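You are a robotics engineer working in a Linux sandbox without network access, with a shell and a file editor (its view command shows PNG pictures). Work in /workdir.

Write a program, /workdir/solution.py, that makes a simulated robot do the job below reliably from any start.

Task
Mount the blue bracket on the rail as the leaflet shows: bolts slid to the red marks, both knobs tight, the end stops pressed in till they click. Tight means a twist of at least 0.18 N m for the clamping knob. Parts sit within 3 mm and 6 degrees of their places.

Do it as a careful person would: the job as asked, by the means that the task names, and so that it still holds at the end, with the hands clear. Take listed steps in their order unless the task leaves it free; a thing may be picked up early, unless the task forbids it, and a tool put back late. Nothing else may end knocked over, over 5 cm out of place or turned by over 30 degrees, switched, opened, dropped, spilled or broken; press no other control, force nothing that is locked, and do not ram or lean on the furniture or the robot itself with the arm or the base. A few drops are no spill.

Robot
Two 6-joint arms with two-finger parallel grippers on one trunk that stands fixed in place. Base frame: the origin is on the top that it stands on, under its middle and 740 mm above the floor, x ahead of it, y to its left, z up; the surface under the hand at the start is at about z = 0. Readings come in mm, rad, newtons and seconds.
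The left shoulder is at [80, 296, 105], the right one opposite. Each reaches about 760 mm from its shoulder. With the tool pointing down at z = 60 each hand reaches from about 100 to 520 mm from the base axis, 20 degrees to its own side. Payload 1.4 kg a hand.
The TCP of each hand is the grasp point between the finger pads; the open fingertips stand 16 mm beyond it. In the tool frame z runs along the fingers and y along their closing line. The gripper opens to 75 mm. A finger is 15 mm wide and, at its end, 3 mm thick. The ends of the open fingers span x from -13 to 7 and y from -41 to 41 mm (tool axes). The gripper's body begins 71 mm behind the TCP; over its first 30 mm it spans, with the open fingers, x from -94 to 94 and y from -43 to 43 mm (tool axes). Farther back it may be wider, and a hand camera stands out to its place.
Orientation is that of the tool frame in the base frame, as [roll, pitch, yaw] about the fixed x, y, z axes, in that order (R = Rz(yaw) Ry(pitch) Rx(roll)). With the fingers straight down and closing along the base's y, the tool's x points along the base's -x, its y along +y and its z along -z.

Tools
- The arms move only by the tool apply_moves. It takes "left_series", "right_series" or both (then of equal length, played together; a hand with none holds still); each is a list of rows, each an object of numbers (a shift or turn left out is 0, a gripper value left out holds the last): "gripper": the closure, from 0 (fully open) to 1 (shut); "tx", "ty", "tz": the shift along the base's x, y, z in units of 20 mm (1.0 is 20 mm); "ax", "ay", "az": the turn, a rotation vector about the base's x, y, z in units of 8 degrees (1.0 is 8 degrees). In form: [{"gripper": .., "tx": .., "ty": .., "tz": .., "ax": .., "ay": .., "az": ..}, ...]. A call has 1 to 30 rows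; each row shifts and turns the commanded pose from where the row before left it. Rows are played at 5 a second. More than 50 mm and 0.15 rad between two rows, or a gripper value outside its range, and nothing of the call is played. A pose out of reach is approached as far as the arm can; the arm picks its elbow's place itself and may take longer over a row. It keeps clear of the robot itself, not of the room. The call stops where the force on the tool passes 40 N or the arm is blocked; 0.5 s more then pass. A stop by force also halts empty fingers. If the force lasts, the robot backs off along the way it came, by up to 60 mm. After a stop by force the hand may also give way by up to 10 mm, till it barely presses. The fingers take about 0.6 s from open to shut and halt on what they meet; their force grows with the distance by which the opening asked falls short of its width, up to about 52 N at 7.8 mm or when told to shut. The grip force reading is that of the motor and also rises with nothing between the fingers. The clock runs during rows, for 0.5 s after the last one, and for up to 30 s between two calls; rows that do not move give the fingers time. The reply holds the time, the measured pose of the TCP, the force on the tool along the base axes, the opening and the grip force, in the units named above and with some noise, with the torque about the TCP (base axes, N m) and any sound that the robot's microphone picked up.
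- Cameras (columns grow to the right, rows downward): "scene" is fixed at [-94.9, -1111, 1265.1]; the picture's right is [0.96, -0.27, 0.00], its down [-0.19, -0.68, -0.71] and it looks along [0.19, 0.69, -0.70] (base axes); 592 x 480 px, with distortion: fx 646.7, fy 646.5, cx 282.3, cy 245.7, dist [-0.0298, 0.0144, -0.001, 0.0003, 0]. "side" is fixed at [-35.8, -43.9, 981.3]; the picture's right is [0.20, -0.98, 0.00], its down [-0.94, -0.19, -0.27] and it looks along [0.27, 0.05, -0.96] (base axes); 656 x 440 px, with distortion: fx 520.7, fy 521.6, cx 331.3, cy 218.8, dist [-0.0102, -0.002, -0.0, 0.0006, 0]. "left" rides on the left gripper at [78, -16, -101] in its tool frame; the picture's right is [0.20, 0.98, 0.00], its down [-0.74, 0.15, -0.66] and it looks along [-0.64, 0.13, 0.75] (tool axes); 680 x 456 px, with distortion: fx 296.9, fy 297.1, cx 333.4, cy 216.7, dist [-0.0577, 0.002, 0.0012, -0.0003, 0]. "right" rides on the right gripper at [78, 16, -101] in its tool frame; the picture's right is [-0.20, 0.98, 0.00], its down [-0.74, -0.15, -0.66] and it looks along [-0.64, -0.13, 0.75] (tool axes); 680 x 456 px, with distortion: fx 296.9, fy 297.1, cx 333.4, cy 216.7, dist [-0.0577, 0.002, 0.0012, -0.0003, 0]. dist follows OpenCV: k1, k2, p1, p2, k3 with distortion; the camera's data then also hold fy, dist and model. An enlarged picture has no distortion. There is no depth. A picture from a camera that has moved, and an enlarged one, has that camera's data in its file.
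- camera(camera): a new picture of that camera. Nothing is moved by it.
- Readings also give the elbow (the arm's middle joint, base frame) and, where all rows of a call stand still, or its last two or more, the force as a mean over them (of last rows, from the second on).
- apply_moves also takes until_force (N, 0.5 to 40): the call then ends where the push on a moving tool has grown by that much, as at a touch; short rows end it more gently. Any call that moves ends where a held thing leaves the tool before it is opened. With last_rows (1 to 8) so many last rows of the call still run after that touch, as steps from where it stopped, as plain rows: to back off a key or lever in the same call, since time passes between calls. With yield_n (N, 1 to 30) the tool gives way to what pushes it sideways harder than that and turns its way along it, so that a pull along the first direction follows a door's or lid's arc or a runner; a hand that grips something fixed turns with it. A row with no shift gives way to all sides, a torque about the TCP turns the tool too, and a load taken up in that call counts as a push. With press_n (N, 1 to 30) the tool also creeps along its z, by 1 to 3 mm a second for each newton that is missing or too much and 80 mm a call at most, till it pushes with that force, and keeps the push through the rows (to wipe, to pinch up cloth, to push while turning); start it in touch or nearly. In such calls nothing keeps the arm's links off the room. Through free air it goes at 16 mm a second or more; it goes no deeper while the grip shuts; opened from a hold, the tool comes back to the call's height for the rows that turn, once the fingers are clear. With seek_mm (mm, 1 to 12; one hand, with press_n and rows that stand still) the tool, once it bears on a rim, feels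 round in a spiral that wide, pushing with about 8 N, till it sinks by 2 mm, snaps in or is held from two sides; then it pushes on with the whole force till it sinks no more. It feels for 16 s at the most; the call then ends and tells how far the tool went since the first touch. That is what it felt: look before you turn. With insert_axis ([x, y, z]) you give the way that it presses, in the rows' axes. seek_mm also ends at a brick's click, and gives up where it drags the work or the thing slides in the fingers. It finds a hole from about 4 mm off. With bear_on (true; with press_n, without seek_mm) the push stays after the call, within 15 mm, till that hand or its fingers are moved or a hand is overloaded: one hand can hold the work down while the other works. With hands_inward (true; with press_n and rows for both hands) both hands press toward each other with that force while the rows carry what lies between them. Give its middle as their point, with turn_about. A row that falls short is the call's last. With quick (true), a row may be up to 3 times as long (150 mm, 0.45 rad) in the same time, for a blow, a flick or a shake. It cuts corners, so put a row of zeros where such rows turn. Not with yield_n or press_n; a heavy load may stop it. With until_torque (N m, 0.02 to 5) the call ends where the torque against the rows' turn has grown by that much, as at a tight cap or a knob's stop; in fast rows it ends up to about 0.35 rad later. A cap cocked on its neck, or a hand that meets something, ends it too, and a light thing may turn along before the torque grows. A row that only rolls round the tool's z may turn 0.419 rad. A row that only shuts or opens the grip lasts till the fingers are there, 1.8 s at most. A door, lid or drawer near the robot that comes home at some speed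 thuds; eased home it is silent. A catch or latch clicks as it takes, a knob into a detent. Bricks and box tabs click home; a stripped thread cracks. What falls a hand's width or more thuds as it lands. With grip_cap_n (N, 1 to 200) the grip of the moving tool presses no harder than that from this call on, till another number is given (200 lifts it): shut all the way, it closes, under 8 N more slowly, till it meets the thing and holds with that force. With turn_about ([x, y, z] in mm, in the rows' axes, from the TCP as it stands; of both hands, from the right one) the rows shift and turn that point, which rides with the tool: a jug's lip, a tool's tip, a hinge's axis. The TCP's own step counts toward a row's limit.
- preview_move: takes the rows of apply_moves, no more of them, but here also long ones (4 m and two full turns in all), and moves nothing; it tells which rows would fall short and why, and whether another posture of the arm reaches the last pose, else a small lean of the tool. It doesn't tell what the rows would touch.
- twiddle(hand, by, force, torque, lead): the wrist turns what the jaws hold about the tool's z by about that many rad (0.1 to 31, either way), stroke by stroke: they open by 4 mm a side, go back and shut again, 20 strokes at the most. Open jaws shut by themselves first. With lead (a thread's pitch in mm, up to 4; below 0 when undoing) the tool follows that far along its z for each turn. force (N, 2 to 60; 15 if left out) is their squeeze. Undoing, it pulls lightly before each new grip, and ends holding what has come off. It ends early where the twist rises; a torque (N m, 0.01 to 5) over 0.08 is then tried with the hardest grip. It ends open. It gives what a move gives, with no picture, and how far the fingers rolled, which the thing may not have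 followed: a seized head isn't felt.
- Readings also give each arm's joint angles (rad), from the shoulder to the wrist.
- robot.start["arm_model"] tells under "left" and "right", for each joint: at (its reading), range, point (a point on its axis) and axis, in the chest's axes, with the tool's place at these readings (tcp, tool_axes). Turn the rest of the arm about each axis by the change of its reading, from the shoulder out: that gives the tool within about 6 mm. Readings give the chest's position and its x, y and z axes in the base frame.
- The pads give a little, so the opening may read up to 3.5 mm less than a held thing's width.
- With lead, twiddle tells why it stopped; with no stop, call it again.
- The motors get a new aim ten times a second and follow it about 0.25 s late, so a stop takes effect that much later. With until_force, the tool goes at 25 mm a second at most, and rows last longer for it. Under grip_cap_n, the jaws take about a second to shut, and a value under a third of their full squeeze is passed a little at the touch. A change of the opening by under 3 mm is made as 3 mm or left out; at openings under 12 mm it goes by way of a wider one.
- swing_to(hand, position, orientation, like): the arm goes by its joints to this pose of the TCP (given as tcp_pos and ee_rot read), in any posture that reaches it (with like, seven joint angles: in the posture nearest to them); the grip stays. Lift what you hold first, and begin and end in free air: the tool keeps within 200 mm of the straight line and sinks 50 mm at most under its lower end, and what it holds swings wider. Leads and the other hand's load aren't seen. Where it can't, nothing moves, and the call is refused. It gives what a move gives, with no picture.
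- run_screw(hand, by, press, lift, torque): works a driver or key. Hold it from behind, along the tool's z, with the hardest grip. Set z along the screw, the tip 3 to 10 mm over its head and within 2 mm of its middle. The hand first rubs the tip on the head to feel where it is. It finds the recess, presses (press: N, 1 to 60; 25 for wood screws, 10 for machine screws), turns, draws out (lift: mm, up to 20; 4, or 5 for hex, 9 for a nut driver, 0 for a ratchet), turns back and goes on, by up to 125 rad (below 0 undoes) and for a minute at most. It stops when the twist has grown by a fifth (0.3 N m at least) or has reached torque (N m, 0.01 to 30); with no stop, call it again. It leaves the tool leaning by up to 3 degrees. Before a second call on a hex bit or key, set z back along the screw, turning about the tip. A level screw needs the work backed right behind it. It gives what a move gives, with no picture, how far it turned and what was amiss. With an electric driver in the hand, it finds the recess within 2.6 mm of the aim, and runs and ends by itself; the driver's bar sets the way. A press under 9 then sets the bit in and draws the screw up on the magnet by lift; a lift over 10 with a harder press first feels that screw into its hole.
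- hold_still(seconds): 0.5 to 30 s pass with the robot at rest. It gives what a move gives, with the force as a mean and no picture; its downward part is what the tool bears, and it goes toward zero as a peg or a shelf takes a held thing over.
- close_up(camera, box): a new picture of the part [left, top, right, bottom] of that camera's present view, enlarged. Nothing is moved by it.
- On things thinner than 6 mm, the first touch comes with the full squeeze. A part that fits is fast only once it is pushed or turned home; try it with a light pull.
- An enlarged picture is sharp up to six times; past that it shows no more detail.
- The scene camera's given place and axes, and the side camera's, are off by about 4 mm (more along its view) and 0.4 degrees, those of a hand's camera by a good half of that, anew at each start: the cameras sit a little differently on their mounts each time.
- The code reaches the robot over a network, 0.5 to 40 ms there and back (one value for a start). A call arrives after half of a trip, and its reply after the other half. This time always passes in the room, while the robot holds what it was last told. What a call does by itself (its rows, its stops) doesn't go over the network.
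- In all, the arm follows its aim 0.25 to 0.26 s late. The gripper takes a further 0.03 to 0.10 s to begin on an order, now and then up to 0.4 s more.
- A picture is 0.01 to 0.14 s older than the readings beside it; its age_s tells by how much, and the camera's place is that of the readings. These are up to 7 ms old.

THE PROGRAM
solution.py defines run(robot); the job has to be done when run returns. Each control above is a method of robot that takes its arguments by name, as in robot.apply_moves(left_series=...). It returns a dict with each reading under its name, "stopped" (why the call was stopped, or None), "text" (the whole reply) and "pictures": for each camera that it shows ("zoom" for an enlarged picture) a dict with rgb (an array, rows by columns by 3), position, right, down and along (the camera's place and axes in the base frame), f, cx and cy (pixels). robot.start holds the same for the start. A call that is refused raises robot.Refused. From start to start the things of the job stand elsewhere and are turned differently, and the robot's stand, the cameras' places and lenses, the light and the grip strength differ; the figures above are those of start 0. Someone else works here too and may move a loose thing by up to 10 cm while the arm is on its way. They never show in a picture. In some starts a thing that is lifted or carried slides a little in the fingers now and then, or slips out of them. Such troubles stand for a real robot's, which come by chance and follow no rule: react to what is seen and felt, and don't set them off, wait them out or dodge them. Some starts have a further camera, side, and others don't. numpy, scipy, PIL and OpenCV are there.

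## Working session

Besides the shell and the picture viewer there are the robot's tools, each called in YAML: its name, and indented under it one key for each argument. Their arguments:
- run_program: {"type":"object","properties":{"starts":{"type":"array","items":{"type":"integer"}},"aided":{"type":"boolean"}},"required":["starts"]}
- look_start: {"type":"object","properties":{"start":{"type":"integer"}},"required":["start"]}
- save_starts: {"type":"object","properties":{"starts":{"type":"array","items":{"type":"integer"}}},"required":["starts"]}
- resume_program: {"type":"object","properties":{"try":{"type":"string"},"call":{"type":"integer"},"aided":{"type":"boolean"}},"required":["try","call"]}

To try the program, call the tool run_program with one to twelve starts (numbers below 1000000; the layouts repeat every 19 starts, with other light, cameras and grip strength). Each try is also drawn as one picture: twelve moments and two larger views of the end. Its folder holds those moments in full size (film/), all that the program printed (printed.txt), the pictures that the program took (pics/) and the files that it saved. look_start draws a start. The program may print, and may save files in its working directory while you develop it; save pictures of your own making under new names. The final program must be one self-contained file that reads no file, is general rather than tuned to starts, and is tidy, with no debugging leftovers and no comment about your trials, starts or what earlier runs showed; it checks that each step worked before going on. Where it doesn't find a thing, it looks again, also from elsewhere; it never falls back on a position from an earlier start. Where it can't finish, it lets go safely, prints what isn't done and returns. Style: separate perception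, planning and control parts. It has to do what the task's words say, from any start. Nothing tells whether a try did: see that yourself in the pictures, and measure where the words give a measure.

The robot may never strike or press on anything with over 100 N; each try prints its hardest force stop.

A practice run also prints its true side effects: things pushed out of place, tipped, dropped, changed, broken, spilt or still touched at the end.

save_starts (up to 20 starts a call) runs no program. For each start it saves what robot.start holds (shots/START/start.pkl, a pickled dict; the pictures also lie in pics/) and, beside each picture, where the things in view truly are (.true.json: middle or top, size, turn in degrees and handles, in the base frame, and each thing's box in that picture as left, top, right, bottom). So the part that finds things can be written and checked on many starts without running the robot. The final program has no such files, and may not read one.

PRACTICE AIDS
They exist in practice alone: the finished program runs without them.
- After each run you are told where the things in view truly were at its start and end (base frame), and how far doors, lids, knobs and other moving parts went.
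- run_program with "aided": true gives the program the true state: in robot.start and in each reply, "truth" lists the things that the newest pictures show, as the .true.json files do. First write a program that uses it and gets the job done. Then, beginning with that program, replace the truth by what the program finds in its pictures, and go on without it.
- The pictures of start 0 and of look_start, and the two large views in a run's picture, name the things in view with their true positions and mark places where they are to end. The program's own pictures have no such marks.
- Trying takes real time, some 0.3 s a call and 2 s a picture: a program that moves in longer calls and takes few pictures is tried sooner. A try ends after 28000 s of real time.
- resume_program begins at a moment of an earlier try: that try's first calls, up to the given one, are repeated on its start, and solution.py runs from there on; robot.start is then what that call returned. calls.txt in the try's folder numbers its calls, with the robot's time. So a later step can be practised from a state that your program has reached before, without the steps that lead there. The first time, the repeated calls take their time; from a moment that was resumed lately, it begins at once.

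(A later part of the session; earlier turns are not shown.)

View /workdir/view/m.png

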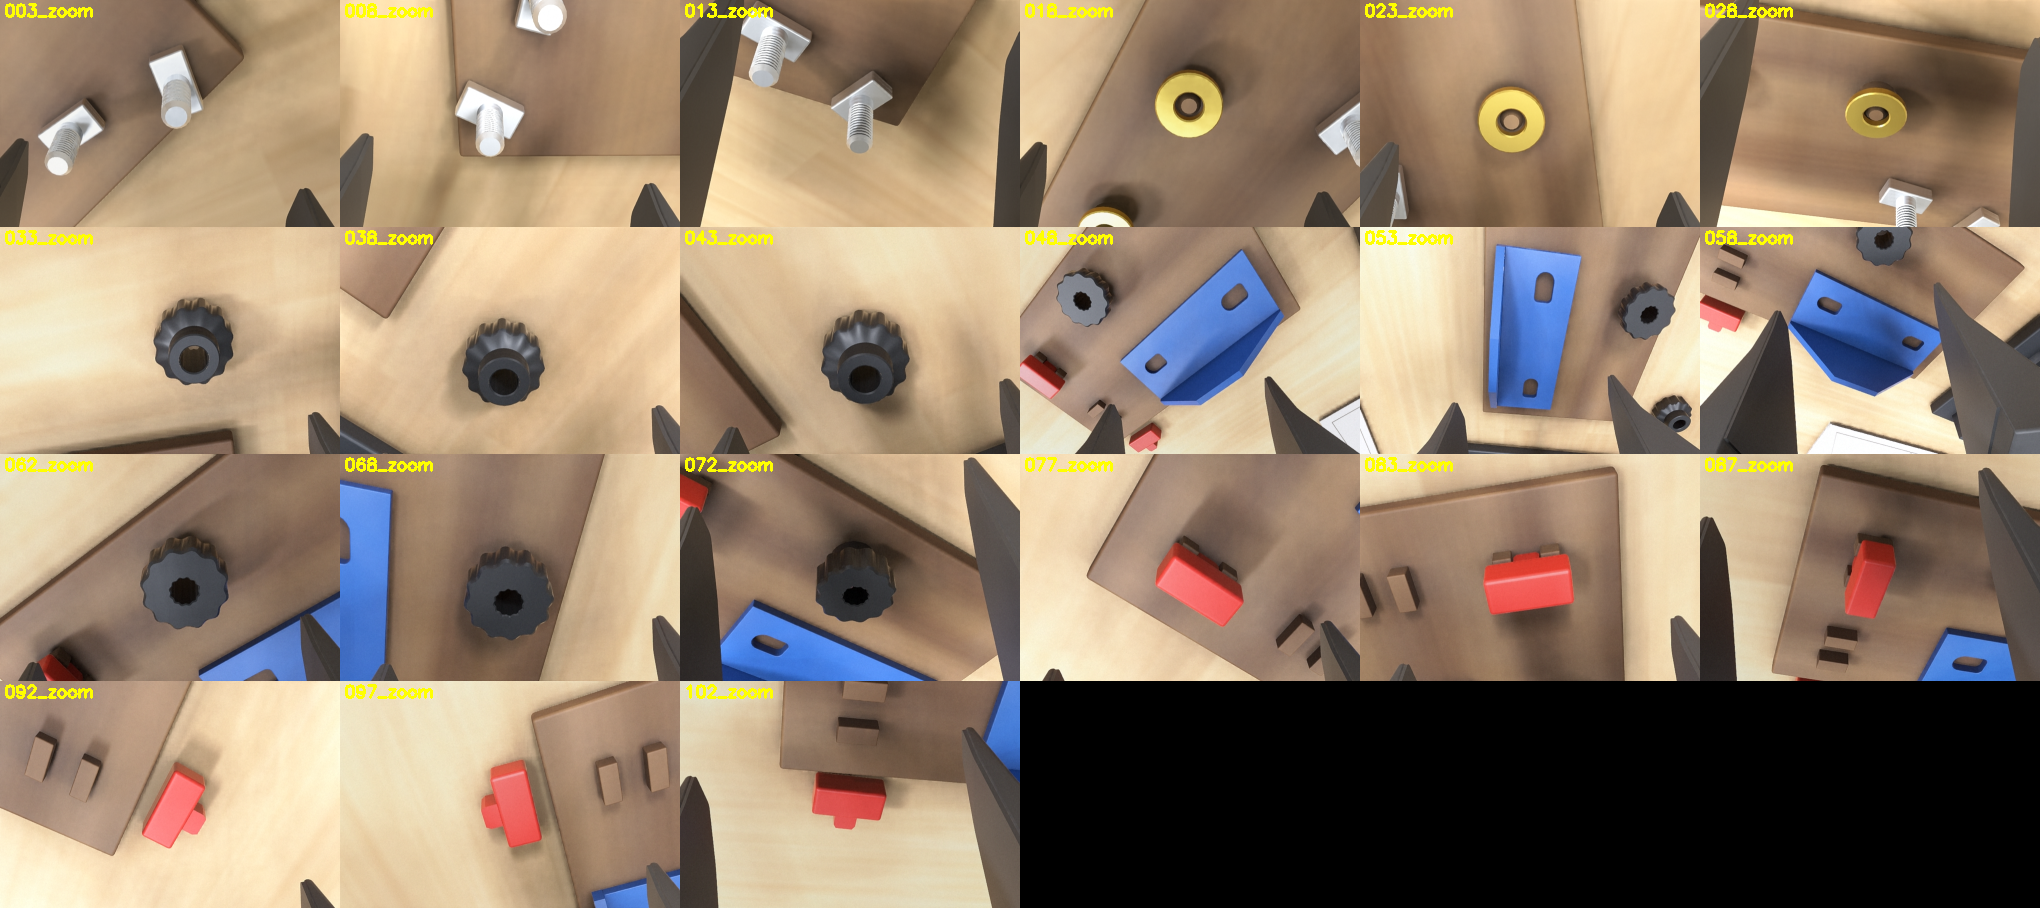

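View /workdir/view/m2.png

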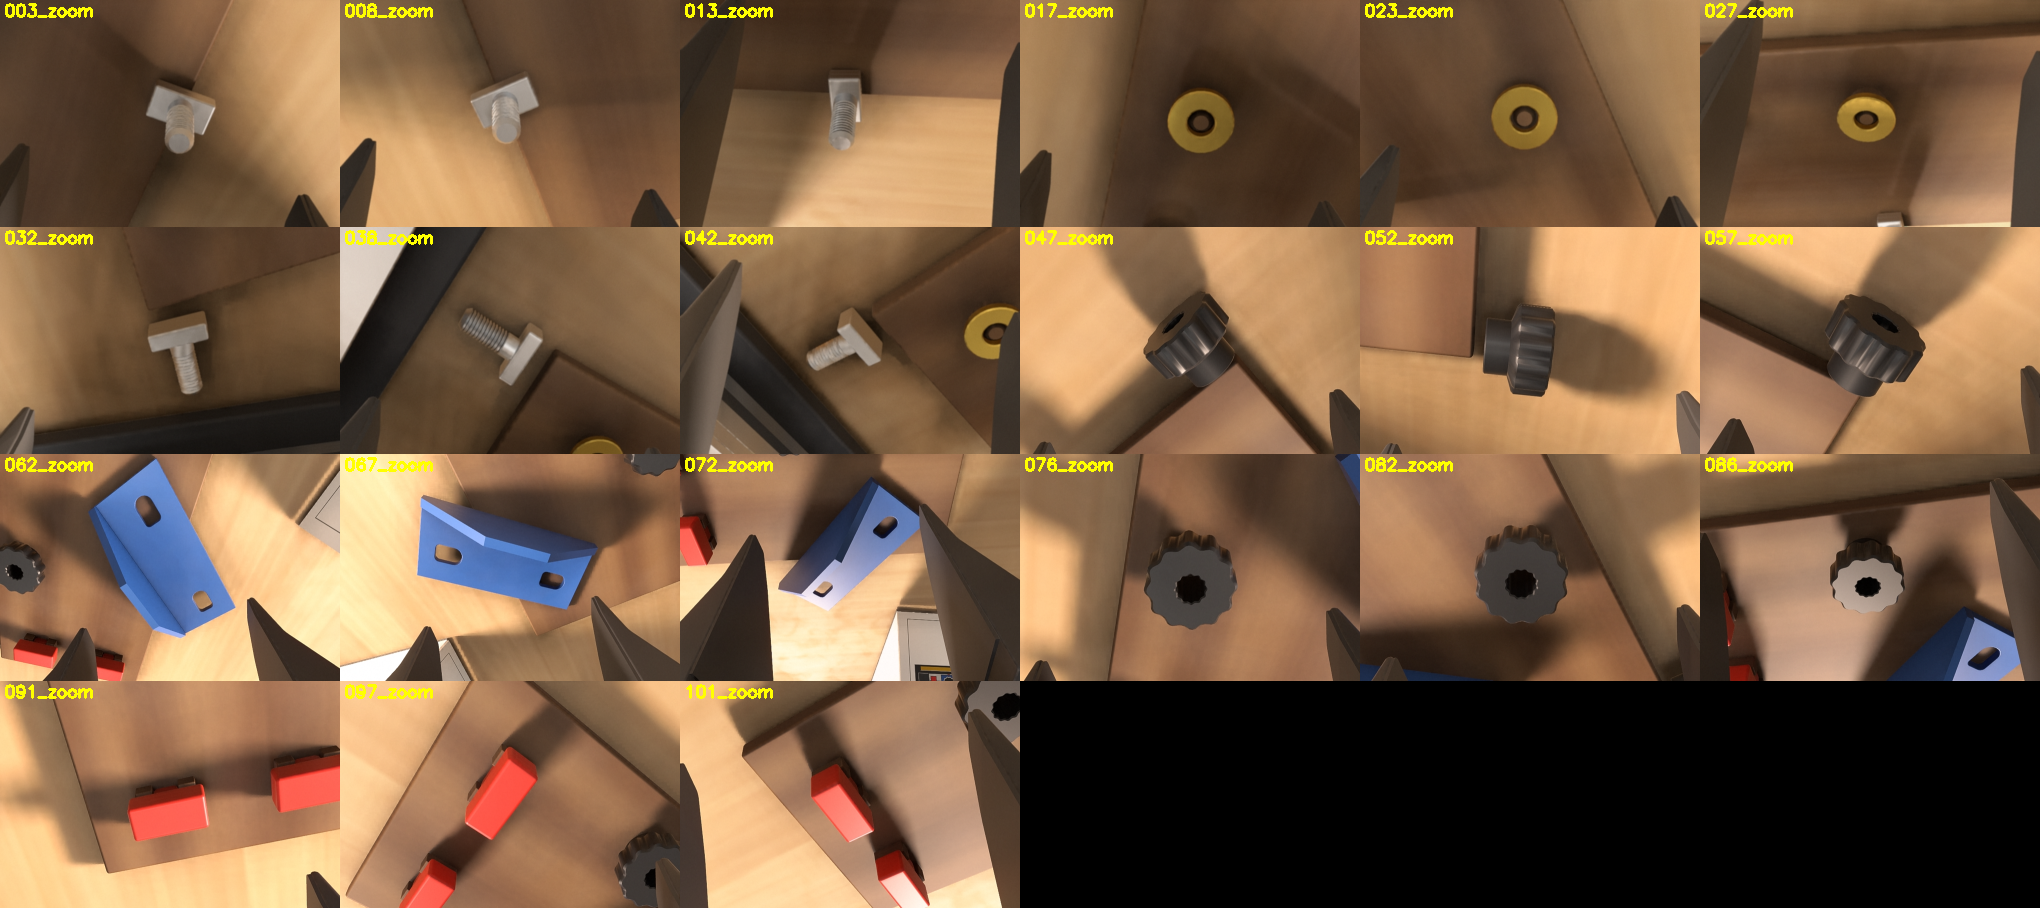

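```bash
cd /workdir && ls -la . src dev tools runs && cat src/a_geometry.py
```

```text
.:
total 48
drwxr-xr-x 10 agent agent 4096 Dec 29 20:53 .
drwxr-xr-x 22 root  root  4096 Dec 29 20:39 ..
drwxr-xr-x  3 agent agent 4096 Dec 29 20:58 dev
drwxr-xr-x  2 agent agent 4096 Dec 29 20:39 pics
drwxr-xr-x 13 agent agent 4096 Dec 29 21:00 runs
drwxr-xr-x 21 agent agent 4096 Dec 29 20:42 shots
-rw-r--r--  1 agent agent 1325 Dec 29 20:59 solution.py
drwxr-xr-x  2 agent agent 4096 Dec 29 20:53 src
drwxr-xr-x  3 agent agent 4096 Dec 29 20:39 start0
drwxr-xr-x  2 agent agent 4096 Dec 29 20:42 tools
drwxr-xr-x  2 agent agent 4096 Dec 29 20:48 view

dev:
total 112
drwxr-xr-x  3 agent agent  4096 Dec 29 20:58 .
drwxr-xr-x 10 agent agent  4096 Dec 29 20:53 ..
drwxr-xr-x  2 agent agent  4096 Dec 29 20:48 __pycache__
-rw-r--r--  1 agent agent  1082 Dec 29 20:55 fing0.pkl
-rw-r--r--  1 agent agent   904 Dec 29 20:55 fing1.pkl
-rw-r--r--  1 agent agent  2978 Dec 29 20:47 kin0.py
-rw-r--r--  1 agent agent 34000 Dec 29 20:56 kinobs.pkl
-rw-r--r--  1 agent agent  2026 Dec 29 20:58 models0.py
-rw-r--r--  1 agent agent  4306 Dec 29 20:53 railfit.pkl
-rw-r--r--  1 agent agent  3460 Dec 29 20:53 railposes.pkl
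-rw-r--r--  1 agent agent   836 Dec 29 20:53 t1.py
-rw-r--r--  1 agent agent  1342 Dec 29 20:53 t2.py
-rw-r--r--  1 agent agent  1194 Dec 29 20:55 t3.py
-rw-r--r--  1 agent agent  1576 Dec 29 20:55 t4.py
-rw-r--r--  1 agent agent   645 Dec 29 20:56 t5.py
-rw-r--r--  1 agent agent  1143 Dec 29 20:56 t6.py
-rw-r--r--  1 agent agent   999 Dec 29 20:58 t7.py
-rw-r--r--  1 agent agent  7069 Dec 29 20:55 vis0.py

runs:
total 52
drwxr-xr-x 13 agent agent 4096 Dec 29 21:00 .
drwxr-xr-x 10 agent agent 4096 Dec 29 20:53 ..
drwxr-xr-x  4 agent agent 4096 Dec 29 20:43 002_start0
drwxr-xr-x  4 agent agent 4096 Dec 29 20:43 003_start0
drwxr-xr-x  3 agent agent 4096 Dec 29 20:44 004_start5
drwxr-xr-x  4 agent agent 4096 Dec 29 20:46 005_start0
drwxr-xr-x  4 agent agent 4096 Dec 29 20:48 006_start0
drwxr-xr-x  4 agent agent 4096 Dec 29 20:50 007_start0
drwxr-xr-x  4 agent agent 4096 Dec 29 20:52 008_start0
drwxr-xr-x  4 agent agent 4096 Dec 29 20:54 009_start0
drwxr-xr-x  4 agent agent 4096 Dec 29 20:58 010_start0
drwxr-xr-x  4 agent agent 4096 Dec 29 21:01 011_start13
drwxr-xr-x  4 agent agent 4096 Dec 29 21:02 011_start8

src:
total 16
drwxr-xr-x  2 agent agent 4096 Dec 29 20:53 .
drwxr-xr-x 10 agent agent 4096 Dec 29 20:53 ..
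-rw-r--r--  1 agent agent 6774 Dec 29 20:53 a_geometry.py

tools:
total 12
drwxr-xr-x  2 agent agent 4096 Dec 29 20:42 .
drwxr-xr-x 10 agent agent 4096 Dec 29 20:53 ..
-rw-r--r--  1 agent agent  834 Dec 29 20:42 mosaic.py
"""Mount the blue bracket on the slotted rail as the leaflet shows.

Lengths are in mm, angles in rad, poses are 4x4 matrices in the base frame.
The file has five parts: geometry, perception, planning, control and the job.
"""
import itertools
from dataclasses import dataclass, field

import cv2
import numpy as np
from scipy import ndimage
from scipy.optimize import least_squares
from scipy.spatial import ConvexHull

# =============================================================================
# GEOMETRY: poses, solids and the shapes of the things
# =============================================================================

X, Y, Z = np.eye(3)
DEG = np.pi / 180


def rotation(vector):
    return cv2.Rodrigues(np.asarray(vector, float))[0]


def rotation_vector(R):
    axis = np.array([R[2, 1] - R[1, 2], R[0, 2] - R[2, 0], R[1, 0] - R[0, 1]]) / 2
    sine, cosine = np.linalg.norm(axis), (np.trace(R[:3, :3]) - 1) / 2
    if sine < 1e-4:
        return axis if cosine > 0 else cv2.Rodrigues(np.ascontiguousarray(R[:3, :3]))[0].ravel()
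    return axis / sine * np.arctan2(sine, cosine)


def pose(R=None, p=None):
    T = np.eye(4)
    if R is not None:
        T[:3, :3] = R
    if p is not None:
        T[:3, 3] = p
    return T


def shift(x=0.0, y=0.0, z=0.0):
    return pose(p=(x, y, z))


def turn(axis, angle):
    return pose(rotation(np.asarray(axis) * angle))


def inverse(T):
    return pose(T[:3, :3].T, -T[:3, :3].T @ T[:3, 3])


def transform(T, points):
    return np.asarray(points) @ T[:3, :3].T + T[:3, 3]


def unit(v):
    return v / np.maximum(np.linalg.norm(v, axis=-1, keepdims=True), 1e-12)


def nudged(T, twist):
    """T shifted by twist[:3] and turned about its own origin by twist[3:], in outer axes."""
    return pose(rotation(twist[3:]) @ T[:3, :3], T[:3, 3] + twist[:3])


def difference(A, B):
    """The twist that nudges B onto A."""
    return np.r_[A[:3, 3] - B[:3, 3], rotation_vector(A[:3, :3] @ B[:3, :3].T)]


def moved(T, vector):
    return pose(T[:3, :3], T[:3, 3] + vector)


def heading(v):
    return np.arctan2(v[1], v[0])


def wrapped(angle, period=2 * np.pi):
    return (angle + period / 2) % period - period / 2


def angle_between(a, b):
    return np.arccos(np.clip(unit(a) @ unit(b), -1, 1))


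def aligning(a, b):
    """The smallest rotation that takes direction a to direction b."""
    axis = np.cross(a, b)
    if np.linalg.norm(axis) < 1e-9:
        axis = np.cross(a, X if abs(unit(a)[0]) < 0.9 else Y)
    return rotation(unit(axis) * angle_between(a, b))


def box(x, y, z):
    return np.array(list(itertools.product(x, y, z)), float)


def rounded_box(x, y, z, radius):
    """A box whose edges are bevelled, as a stand-in for rounded ones."""
    inner = [np.array(sorted(side)) + (radius, -radius) for side in (x, y, z)]
    return np.vstack([box(*[side if i == k else inner[i] for i, side in enumerate((x, y, z))])
                      for k in range(3)])


def lathe(profile, sides=32, centre=(0.0, 0.0)):
    """Corners of a round solid about z; the profile lists (radius, z)."""
    a = np.arange(sides) * 2 * np.pi / sides
    grow = 2 / (1 + np.cos(np.pi / sides))
    return np.vstack([np.c_[centre[0] + grow * r * np.cos(a), centre[1] + grow * r * np.sin(a),
                            np.full(sides, z)] for r, z in profile])


def prism(outline, heights):
    return np.array([(x, y, z) for z in heights for x, y in outline], float)


class Solid:
    """A convex solid of one colour: its planes and its edges."""

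    def __init__(self, corners, colour=None):
        self.corners, self.colour = np.asarray(corners, float), colour
        hull = ConvexHull(self.corners)
        normals = hull.equations[:, :3]
        face = np.argmax(normals @ normals.T > 1 - 1e-7, axis=1)
        self.planes = hull.equations[np.unique(face)]
        edges = [(*np.delete(hull.simplices[i], k), i, j)
                 for i in range(len(face)) for k, j in enumerate(hull.neighbors[i])
                 if i < j and face[i] != face[j]]
        a, b, i, j = np.array(edges).T
        self.edge_ends = np.c_[a, b]
        self.edge_normals = np.stack([normals[i], normals[j]], 1)


class Shape:
    """A rigid thing: a union of convex solids less some convex holes."""

    def __init__(self, solids, holes=()):
        self.solids, self.holes = list(solids), list(holes)
        both = self.solids + self.holes
        starts = np.cumsum([0] + [len(s.corners) for s in both])
        self.corners = np.vstack([s.corners for s in both])
        self.outer = self.corners[:starts[len(self.solids)]]
        self.edge_ends = np.vstack([s.edge_ends + k for s, k in zip(both, starts)])
        self.edge_normals = np.vstack([s.edge_normals for s in both])
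        self.edge_of_hole = np.concatenate([np.full(len(s.edge_ends), s in self.holes) for s in both])
        self.centre = (self.outer.min(0) + self.outer.max(0)) / 2
        self.radius = np.linalg.norm(self.outer - self.centre, axis=1).max()

    def cast(self, origin, rays):
        """For unit rays from one point: distance, surface normal and colour of the first hit."""
        n = len(rays)
        depth, normal, colour = np.full(n, np.inf), np.zeros((n, 3)), np.zeros(n, int)
        to_centre = self.centre - origin
        near = np.flatnonzero(to_centre @ to_centre - (rays @ to_centre) ** 2 < self.radius ** 2)
        if not len(near):
            return depth, normal, colour
        rays, rows = rays[near], np.arange(len(near))

        def span(solid):
            slope = rays @ solid.planes[:, :3].T
            slope[slope == 0] = 1e-12
            t = -(solid.planes[:, :3] @ origin + solid.planes[:, 3]) / slope
            t_in, t_out = np.where(slope < 0, t, -np.inf), np.where(slope > 0, t, np.inf)
            i, o = t_in.argmax(1), t_out.argmin(1)
            return t_in[rows, i], t_out[rows, o], solid.planes[i, :3], solid.planes[o, :3]

        holes = [span(hole) for hole in self.holes]
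        for solid in self.solids:
            t_in, t_out, n_in, _ = span(solid)
            for h_in, h_out, _, h_normal in holes:
                inside = (h_in <= t_in) & (t_in < h_out)
                t_in = np.where(inside, h_out, t_in)
                n_in = np.where(inside[:, None], -h_normal, n_in)
            hit = (t_in < t_out) & (t_in > 0) & (t_in < depth[near])
            where = near[hit]
            depth[where], normal[where], colour[where] = t_in[hit], n_in[hit], solid.colour
        return depth, normal, colour

    def distance(self, points):
        """A lower bound of the points' distances from the shape; negative inside."""
        return np.min([(points @ s.planes[:, :3].T + s.planes[:, 3]).max(1) for s in self.solids], 0)


UNKNOWN, DARK, METAL, BLUE, RED, GOLD, BROWN = range(7)
```

```bash
cd /workdir && cat dev/kin0.py dev/vis0.py dev/models0.py && cat solution.py
```

```text
import numpy as np
from scipy.spatial.transform import Rotation as Rot
J=[0,1,3,4,5,6]
def pose(R=None,p=None):
    T=np.eye(4)
    if R is not None: T[:3,:3]=R
    if p is not None: T[:3,3]=p
    return T
def rv(v): return Rot.from_rotvec(v).as_matrix()
def logR(R): return Rot.from_matrix(R).as_rotvec()
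def read_pose(r,h): return pose(Rot.from_euler('xyz',r[h+'_ee_rot']).as_matrix(), r[h+'_tcp_pos'])
class Kin:
    def __init__(s,start,h):
        m=start['arm_model'][h]; c=np.array(start['chest position'])
        s.at=np.array(m['at'])[J]; s.rng=np.array(m['range'])[J]
        s.pt=np.array(m['point'])[J]+c; a=np.array(m['axis'])[J]; s.ax=a/np.linalg.norm(a,axis=1)[:,None]
        R=np.array(m['tool_axes']).T; u,_,v=np.linalg.svd(R)
        s.T0=pose(u@v,np.array(m['tcp'])+c)
    def fk(s,q):
        T=np.eye(4); Jm=np.zeros((6,6)); P=[];A=[]
        for i in range(6):
            A.append(T[:3,:3]@s.ax[i]); P.append(T[:3,:3]@s.pt[i]+T[:3,3])
            R=rv(s.ax[i]*(q[i]-s.at[i])); T=T@pose(R,s.pt[i]-R@s.pt[i])
        T=T@s.T0
        for i in range(6): Jm[:3,i]=np.cross(A[i],T[:3,3]-P[i]); Jm[3:,i]=A[i]
        return T,Jm
    def ik(s,T,q):
        q=np.array(q,float)
        for _ in range(30):
            F,Jm=s.fk(q); e=np.r_[T[:3,3]-F[:3,3],logR(T[:3,:3]@F[:3,:3].T)]
            d=np.linalg.solve(Jm,e); q+=d*min(1,0.5/max(1e-9,abs(d).max()))
            if abs(d).max()<1e-7: break
        return q
DOWN=np.diag([-1.,1,-1])
def down(yaw_deg,p,tilt=(0,0,0)): return pose(rv(np.radians(tilt))@rv([0,0,np.radians(yaw_deg)])@DOWN,p)
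class Dev:
    def __init__(s,robot):
        s.r=robot; s.last=robot.start; s.cmd={h:read_pose(robot.start,h) for h in('left','right')}; s.log=[]; s.n=0
    def rec(s,kind,r,**k):
        s.n+=1; d={a:b for a,b in r.items() if a!='pictures'}
        d['pics']={c:{a:b for a,b in p.items() if a!='rgb'} for c,p in r['pictures'].items()}
        s.log.append(dict(n=s.n,kind=kind,r=d,cmd={h:c.copy() for h,c in s.cmd.items()},**k))
        if 'left_tcp_pos' in r: s.last=r
        return r
    def go(s,h,T,step=30,still=1,grip=None,**k):
        C=s.cmd[h]; d=T[:3,3]-C[:3,3]; w=logR(T[:3,:3]@C[:3,:3].T)
        n=int(max(1,np.ceil(np.linalg.norm(d)/step),np.ceil(np.linalg.norm(w)/0.14)))
        row=dict(zip(('tx','ty','tz','ax','ay','az'),map(float,np.r_[d/n/20,np.degrees(w)/n/8])))
        if grip is not None: row['gripper']=grip
        rows=[row]*n+[dict(tx=0)]*still
        s.cmd[h]=T.copy()
        for i in range(0,len(rows),30): r=s.rec('move',s.r.apply_moves(**{h+'_series':rows[i:i+30]},**k))
        if r['stopped'] or 'out of reach' in r['text']: print(s.n,'!!',r['stopped'],[l for l in r['text'].split('\n') if 'reach' in l])
        return r
    def cam(s,c): return s.rec('cam',s.r.camera(camera=c),cam=c)
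    def zoom(s,c,box): return s.rec('zoom',s.r.close_up(camera=c,box=[int(b) for b in box]),cam=c,box=box)
    def save(s):
        import pickle; pickle.dump(s.log,open('log.pkl','wb'))
import sys,json,glob,pickle
sys.path.insert(0,'/workdir/src')
from a_geometry import *
np.set_printoptions(precision=2,suppress=True,linewidth=170)
class View:
    def __init__(s,pic):
        s.f=float(pic['f']); s.c=np.array([pic['cx'],pic['cy']],float)
        R=np.array([pic['right'],pic['down'],pic['along']],float).T; u,_,v=np.linalg.svd(R)
        s.pose=pose(u@v,pic['position']); rgb=pic['rgb']; s.h,s.w=rgb.shape[:2]
        if 'dist' in pic:
            K=np.array([[s.f,0,s.c[0]],[0,pic['fy'],s.c[1]],[0,0,1]]); K2=K.copy(); K2[1,1]=s.f
            rgb=cv2.undistort(rgb,K,np.array(pic['dist'],float),None,K2)
        s.rgb=rgb; s.img=cv2.GaussianBlur(rgb.astype(np.float32),(0,0),0.7)
    def project(s,P):
        q=transform(inverse(s.pose),P); return q[...,:2]/np.maximum(q[...,2:],1)*s.f+s.c
    def rays(s,uv): return unit(np.c_[(uv-s.c)/s.f,np.ones(len(uv))])@s.pose[:3,:3].T
def load(png):
    c=json.load(open(png[:-4]+'.json')); c['rgb']=cv2.imread(png)[...,::-1].copy(); return View(c)
def cast(scene,o,rays):
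    D=np.full(len(rays),np.inf); N=np.zeros((len(rays),3)); C=np.zeros(len(rays),int); O=np.full(len(rays),-1)
    for k,(sh,T) in enumerate(scene):
        d,n,c=sh.cast(transform(inverse(T),o),rays@T[:3,:3]); m=d<D
        D[m]=d[m]; N[m]=n[m]@T[:3,:3].T; C[m]=c[m]; O[m]=k
    return D,N,C,O
def samples(sh,T,v,others=(),step=5):
    eye=transform(inverse(T),v.pose[:3,3]); A,B=sh.corners[sh.edge_ends.T]
    facing=np.einsum('ekj,ej->ek',sh.edge_normals,eye-A)>0
    sharp=np.einsum('ej,ej->e',sh.edge_normals[:,0],sh.edge_normals[:,1])<np.cos(50*DEG)
    use=np.flatnonzero((facing[:,0]!=facing[:,1])&~sh.edge_of_hole|sharp&(facing.any(1)|sh.edge_of_hole))
    a,b=v.project(transform(T,A[use])),v.project(transform(T,B[use]))
    cum=np.r_[0,np.cumsum(np.minimum(np.linalg.norm(b-a,axis=1),1500))]
    s=np.arange(step/2,cum[-1],step); k=np.searchsorted(cum,s)-1; t=(s-cum[k])/(cum[k+1]-cum[k]); e=use[k]
    P=A[e]+t[:,None]*(B[e]-A[e]); W=transform(T,P); uv=v.project(W); tan=unit(b-a)[k]; n=np.c_[-tan[:,1],tan[:,0]]
    ok=(uv>3).all(1)&(uv<(v.w-4,v.h-4)).all(1)&((W-v.pose[:3,3])@v.pose[:3,2]>10)
    e,t,P,W,uv,n=[x[ok] for x in (e,t,P,W,uv,n)]
    o=v.pose[:3,3]; dist=np.linalg.norm(W-o,axis=1); m=len(e); off=0.4
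    D,N,C,O=[x.reshape(2,m,*x.shape[1:]) for x in cast([(sh,T),*others],o,v.rays(np.r_[uv-off*n,uv+off*n]))]
    tol=0.3+6*off*dist/v.f
    own=(O==0)&(abs(D-dist)<tol)
    with np.errstate(invalid='ignore'):
        real=(C[0]!=C[1])|(np.einsum('ij,ij->i',N[0],N[1])<np.cos(50*DEG))|(abs(D[0]-D[1])>2*tol+1)
    ok=(own.any(0)|((O==0).any(0)&(O!=0).any(0)))&(D.min(0)>dist-tol)&real
    return dict(e=e[ok],t=t[ok],P=P[ok],uv=uv[ok],n=n[ok],C=C[:,ok].T,O=O[:,ok].T)
def draw(v,items,scale=1,img=None,others=()):
    im=cv2.resize(v.rgb[...,::-1],None,fx=scale,fy=scale,interpolation=cv2.INTER_CUBIC) if img is None else img
    for i,(sh,T) in enumerate(items):
        S=samples(sh,T,v,[x for j,x in enumerate(items) if j!=i]+list(others),step=3/scale)
        for p in (S['uv']+0.5)*scale-0.5:
            x,y=int(round(p[0])),int(round(p[1])); im[y,x]=(0,255,0)
    return im
def match(v,S,reach):
    k=np.arange(-reach-2,reach+3,dtype=np.float32); n=S['n']; tan=np.c_[n[:,1],-n[:,0]]
    prof=0
    for a in (-1.5,0,1.5):
        g=(S['uv'][:,None]+k[None,:,None]*n[:,None]+a*tan[:,None]).astype(np.float32)
        prof=prof+cv2.remap(v.img,g[...,0],g[...,1],cv2.INTER_LINEAR,borderMode=cv2.BORDER_REPLICATE)/3
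    g=np.linalg.norm(prof[:,2:]-prof[:,:-2],axis=2)/2; lvl=np.linalg.norm(prof[:,1:-1],axis=2)[:,1:-1]
    l,c,r=g[:,:-2],g[:,1:-1],g[:,2:]
    peak=(c>=l)&(c>r); pos=k[2:-2]+0.5*(l-r)/np.minimum(l-2*c+r,-1e-6)
    rel=c/(lvl+60); w=peak*rel**2/(rel**2+0.05**2)
    return np.where(peak,pos,0),w
def assign(pos,w,at,sigma):
    K=w*np.exp(-0.5*((pos-at[:,None])/sigma)**2); tot=K.sum(1)
    return (K*pos).sum(1)/np.maximum(tot,1e-9), tot/(tot+0.15)*K.max(1)**0.5
def jac(v,W,n):
    q=transform(inverse(v.pose),W); g=np.c_[n,-(n*q[:,:2]).sum(1)/q[:,2]]*v.f/q[:,2:]
    return g@v.pose[:3,:3].T
def fit(sh,T,v,others=(),reaches=(24,12,6,3),prior=(20,0.2)):
    T0=T
    for reach in reaches:
        S=samples(sh,T,v,others); pos,w=match(v,S,reach)
        for sigma in np.array([.5,.5,.35,.35,.25,.25])*reach:
            W=transform(T,S['P']); at=((v.project(W)-S['uv'])*S['n']).sum(1); tgt,wt=assign(pos,w,at,sigma)
            g=jac(v,W,S['n']); Jm=np.c_[g,np.cross(W-T[:3,3],g)]; wt=wt/sigma**2/10
            Pm=np.diag([1/prior[0]**2]*3+[1/prior[1]**2]*3)
            T=nudged(T,np.linalg.solve(Jm.T@(Jm*wt[:,None])+Pm,Jm.T@(wt*(tgt-at))+Pm@difference(T0,T)))
    return T,(wt*sigma**2*10).mean()
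from models0 import build,raw
def bundle(fn,d,free,views,poses,reaches=(8,6,4,3,3,2),others=None,prior=(5,0.05),dprior=2.0,groups=None,verbose=True):
    """views[i] sees the shape at poses[groups[i]]"""
    d=dict(d); nf=len(free); groups=groups or list(range(len(views))); poses=list(poses); d0=dict(d)
    for reach in reaches:
        data=[]; cache={}
        for i,v in enumerate(views):
            f=fn[i] if isinstance(fn,list) else fn
            if f not in cache: sh=build(f,d); cache[f]=sh,(np.stack([(raw(f,{**d,k:d[k]+0.01})-raw(f,d))/0.01 for k in free],-1) if nf else np.zeros((len(sh.corners),3,0)))
            sh,dC=cache[f]
            S=samples(sh,poses[groups[i]],v,others[i] if others else (),step=3); ends=sh.edge_ends[S['e']]
            dP=dC[ends[:,0]]*(1-S['t'])[:,None,None]+dC[ends[:,1]]*S['t'][:,None,None]
            data.append((S,dP,*match(v,S,reach)))
        x=np.zeros(nf); sc=[]
        for sigma in np.array([.5,.5,.4,.4,.3,.3])*reach:
            n=nf+6*len(poses); H=np.zeros((n,n)); b=np.zeros(n); sc=[]
            for i,v in enumerate(views):
                S,dP,pos,w=data[i]; T=poses[groups[i]]; W=transform(T,S['P']+dP@x); at=((v.project(W)-S['uv'])*S['n']).sum(1)
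                tgt,wt=assign(pos,w,at,sigma); sc.append(wt.mean()); g=jac(v,W,S['n']); wt=wt/sigma**2/10
                Jm=np.c_[np.einsum('ij,ijk->ik',g@T[:3,:3],dP),g,np.cross(W-T[:3,3],g)]; idx=np.r_[:nf,nf+6*groups[i]+np.arange(6)]
                H[np.ix_(idx,idx)]+=Jm.T@(Jm*wt[:,None]); b[idx]+=Jm.T@(wt*(tgt-at))
            H+=np.diag([1/dprior**2]*nf+([1/prior[0]**2]*3+[1/prior[1]**2]*3)*len(poses))
            s=np.linalg.solve(H,b); x+=s[:nf]
            poses=[nudged(T,s[nf+6*k:nf+6*k+6]) for k,T in enumerate(poses)]
        for k,dx in zip(free,x): d[k]+=dx
    sd=np.sqrt(np.diag(np.linalg.inv(H)))[:nf]
    if verbose: print(' '.join('%s=%.2f(%.2f)'%(k,d[k],e) for k,e in zip(free,sd))); print(np.round(sc,2))
    return d,poses

from kin0 import read_pose,Kin,J
def logged(run):
    """(png, view, reading) for each logged picture"""
    log=pickle.load(open(run+'/log.pkl','rb')); fs=sorted(glob.glob(run+'/pics/*.png')); fs=[f for f in fs if '/000_' not in f]; out=[]; last=None; k=0
    for e in log:
        if 'left_tcp_pos' in e['r']: last=e['r']
        if e['kind'] in('cam','zoom'): out.append((fs[k],e['cam'],last)); k+=1
    return out
from a_geometry import *
RAIL=dict(bl=125,bw=42.5,bh=14,br=1.0,rl=90,rw=22,top=54,lip=49.5,slot=6.5,cham=4,chamy=3.5,cav=13,floor=41,kl=116,kw=22,kh=41,mark=38,mw=2,mz=38,yl=110,y0=32,y1=41.5)
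def rail_pts(d):
    g=type('D',(),d); S=[]
    S.append((rounded_box((-g.bl,g.bl),(-g.bw,g.bw),(0,g.bh),g.br),DARK))
    S.append((box((-g.rl,g.rl),(-g.rw,g.rw),(g.bh-1,g.floor)),METAL))
    for s in (-1,1):
        S.append((box((s*g.rl,s*g.kl),(-g.kw,g.kw),(g.bh-1,g.kh)),DARK))
        S.append((box((-g.rl,g.rl),(s*g.cav,s*g.rw),(g.floor-1,g.lip+1)),METAL))
        out=[(e*x,s*y) for e in (-1,1) for x,y in ((g.rl,g.rw),(g.rl,g.slot+g.chamy),(g.rl-g.cham,g.slot))]
        S.append((prism(out,(g.lip,g.top)),METAL))
        S.append((box((s*g.mark-g.mw,s*g.mark+g.mw),(-g.rw-0.05,-g.slot-2),(g.top-1,g.top+0.05)),RED))
    S.append((box((-g.yl,g.yl),(-g.y1,-g.y0),(g.bh-1,g.bh+0.05)),GOLD))
    return S,[]
def build(fn,d):
    S,H=fn(d); return Shape([Solid(c,k) for c,k in S],[Solid(c) for c in H])
def raw(fn,d):
    S,H=fn(d); return np.vstack([c for c,k in S]+list(H))
FZ=[16,14.5,-4,-20,-35,-48,-57,-70]
FING={}
for i,(a,b,c,e) in enumerate([(-4,2.5,0,1.3),(-5.5,3.5,0,1.8),(-15,6,0,5.),(-24,8,0.7,9),(-36,10,1.5,14),(-54,12,2,18),(-76,13,2.5,21),(-77,13,2.5,21)]):
    FING.update({f'a{i}':a,f'b{i}':b,f'i{i}':c,f'o{i}':e,f'z{i}':FZ[i]})
def grip_fn(hand,w):
    def fn(d):
        S=[]
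        for s in (1,-1):
            sec=[box((d[f'a{i}'],d[f'b{i}']),(w/2+d[f'i{i}'],w/2+d[f'o{i}']),(d[f'z{i}'],)) for i in range(len(FZ))]
            for a,b in zip(sec,sec[1:]): S.append((np.vstack([a,b])*(1,s,1),DARK))
        return S,[]
    return fn
import pickle
FING=pickle.load(open('/workdir/dev/fing1.pkl','rb'))
def gripper(w):
    S,_=grip_fn('',w)(FING); S.append((box((-60,12),(-48,48),(-62,-100)),DARK))
    return Shape([Solid(c,k) for c,k in S])
RAIL.update(bl=124.8,bw=42.2,bh=14.3,br=1.6,rw=22.4,lip=49.75,slot=5.5,cham=4,chamy=2,cav=14.3,floor=41.4,kl=115.7,kw=22.3,kh=41.4,mark=38,mw=2,yl=110,y0=28.8,y1=39)
import sys; sys.path.insert(0,'/workdir/dev')
from kin0 import *
def run(robot):
    d=Dev(robot); T=robot.start['truth']
    if isinstance(T,dict): T=T.get('things',T)
    done=set()
    for t in sorted(T,key=lambda t:-t['centre'][1]):
        key=(t['name'],t.get('tilt'))
        if t['name'] not in('angle bracket','short slot bolt','gold washer','clamping knob','end stop') or key in done: continue
        done.add(key); p=np.array(t['centre']); h='left' if p[1]>50 else 'right'
        a=np.degrees(np.arctan2(p[1]-(300 if h=='left' else -300),p[0]-60))
        for yaw,back,z in ((a-70,0,95),(a+70,0,95),(a,60,70)):
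            if back and p[0]<220: back=0
            big=t['name']=='angle bracket'
            u=np.array([np.cos(np.radians(yaw)),np.sin(np.radians(yaw)),0])
            d.go(h,down(yaw,np.r_[p[:2],120]-u*back)); r=d.go(h,down(yaw,np.r_[p[:2],z+20*big]-u*back))
            Tr=read_pose(r,h); s=robot.start['pictures'][h]; M=np.linalg.inv(read_pose(robot.start,h))@pose(np.array([s['right'],s['down'],s['along']]).T,s['position'])
            q=(np.linalg.inv(Tr@M)@np.r_[p,1])[:3]; x,y=q[:2]/q[2]*s['f']+(s['cx'],s['cy']); w=170 if big else 100
            y=max(y,w*.67); d.zoom(h,[x-w,y-w*.67,x+w,y+w*.67]); d.log[-1]['thing']=t
            d.go(h,down(yaw,np.r_[p[:2],120]-u*back))
    d.save()
```

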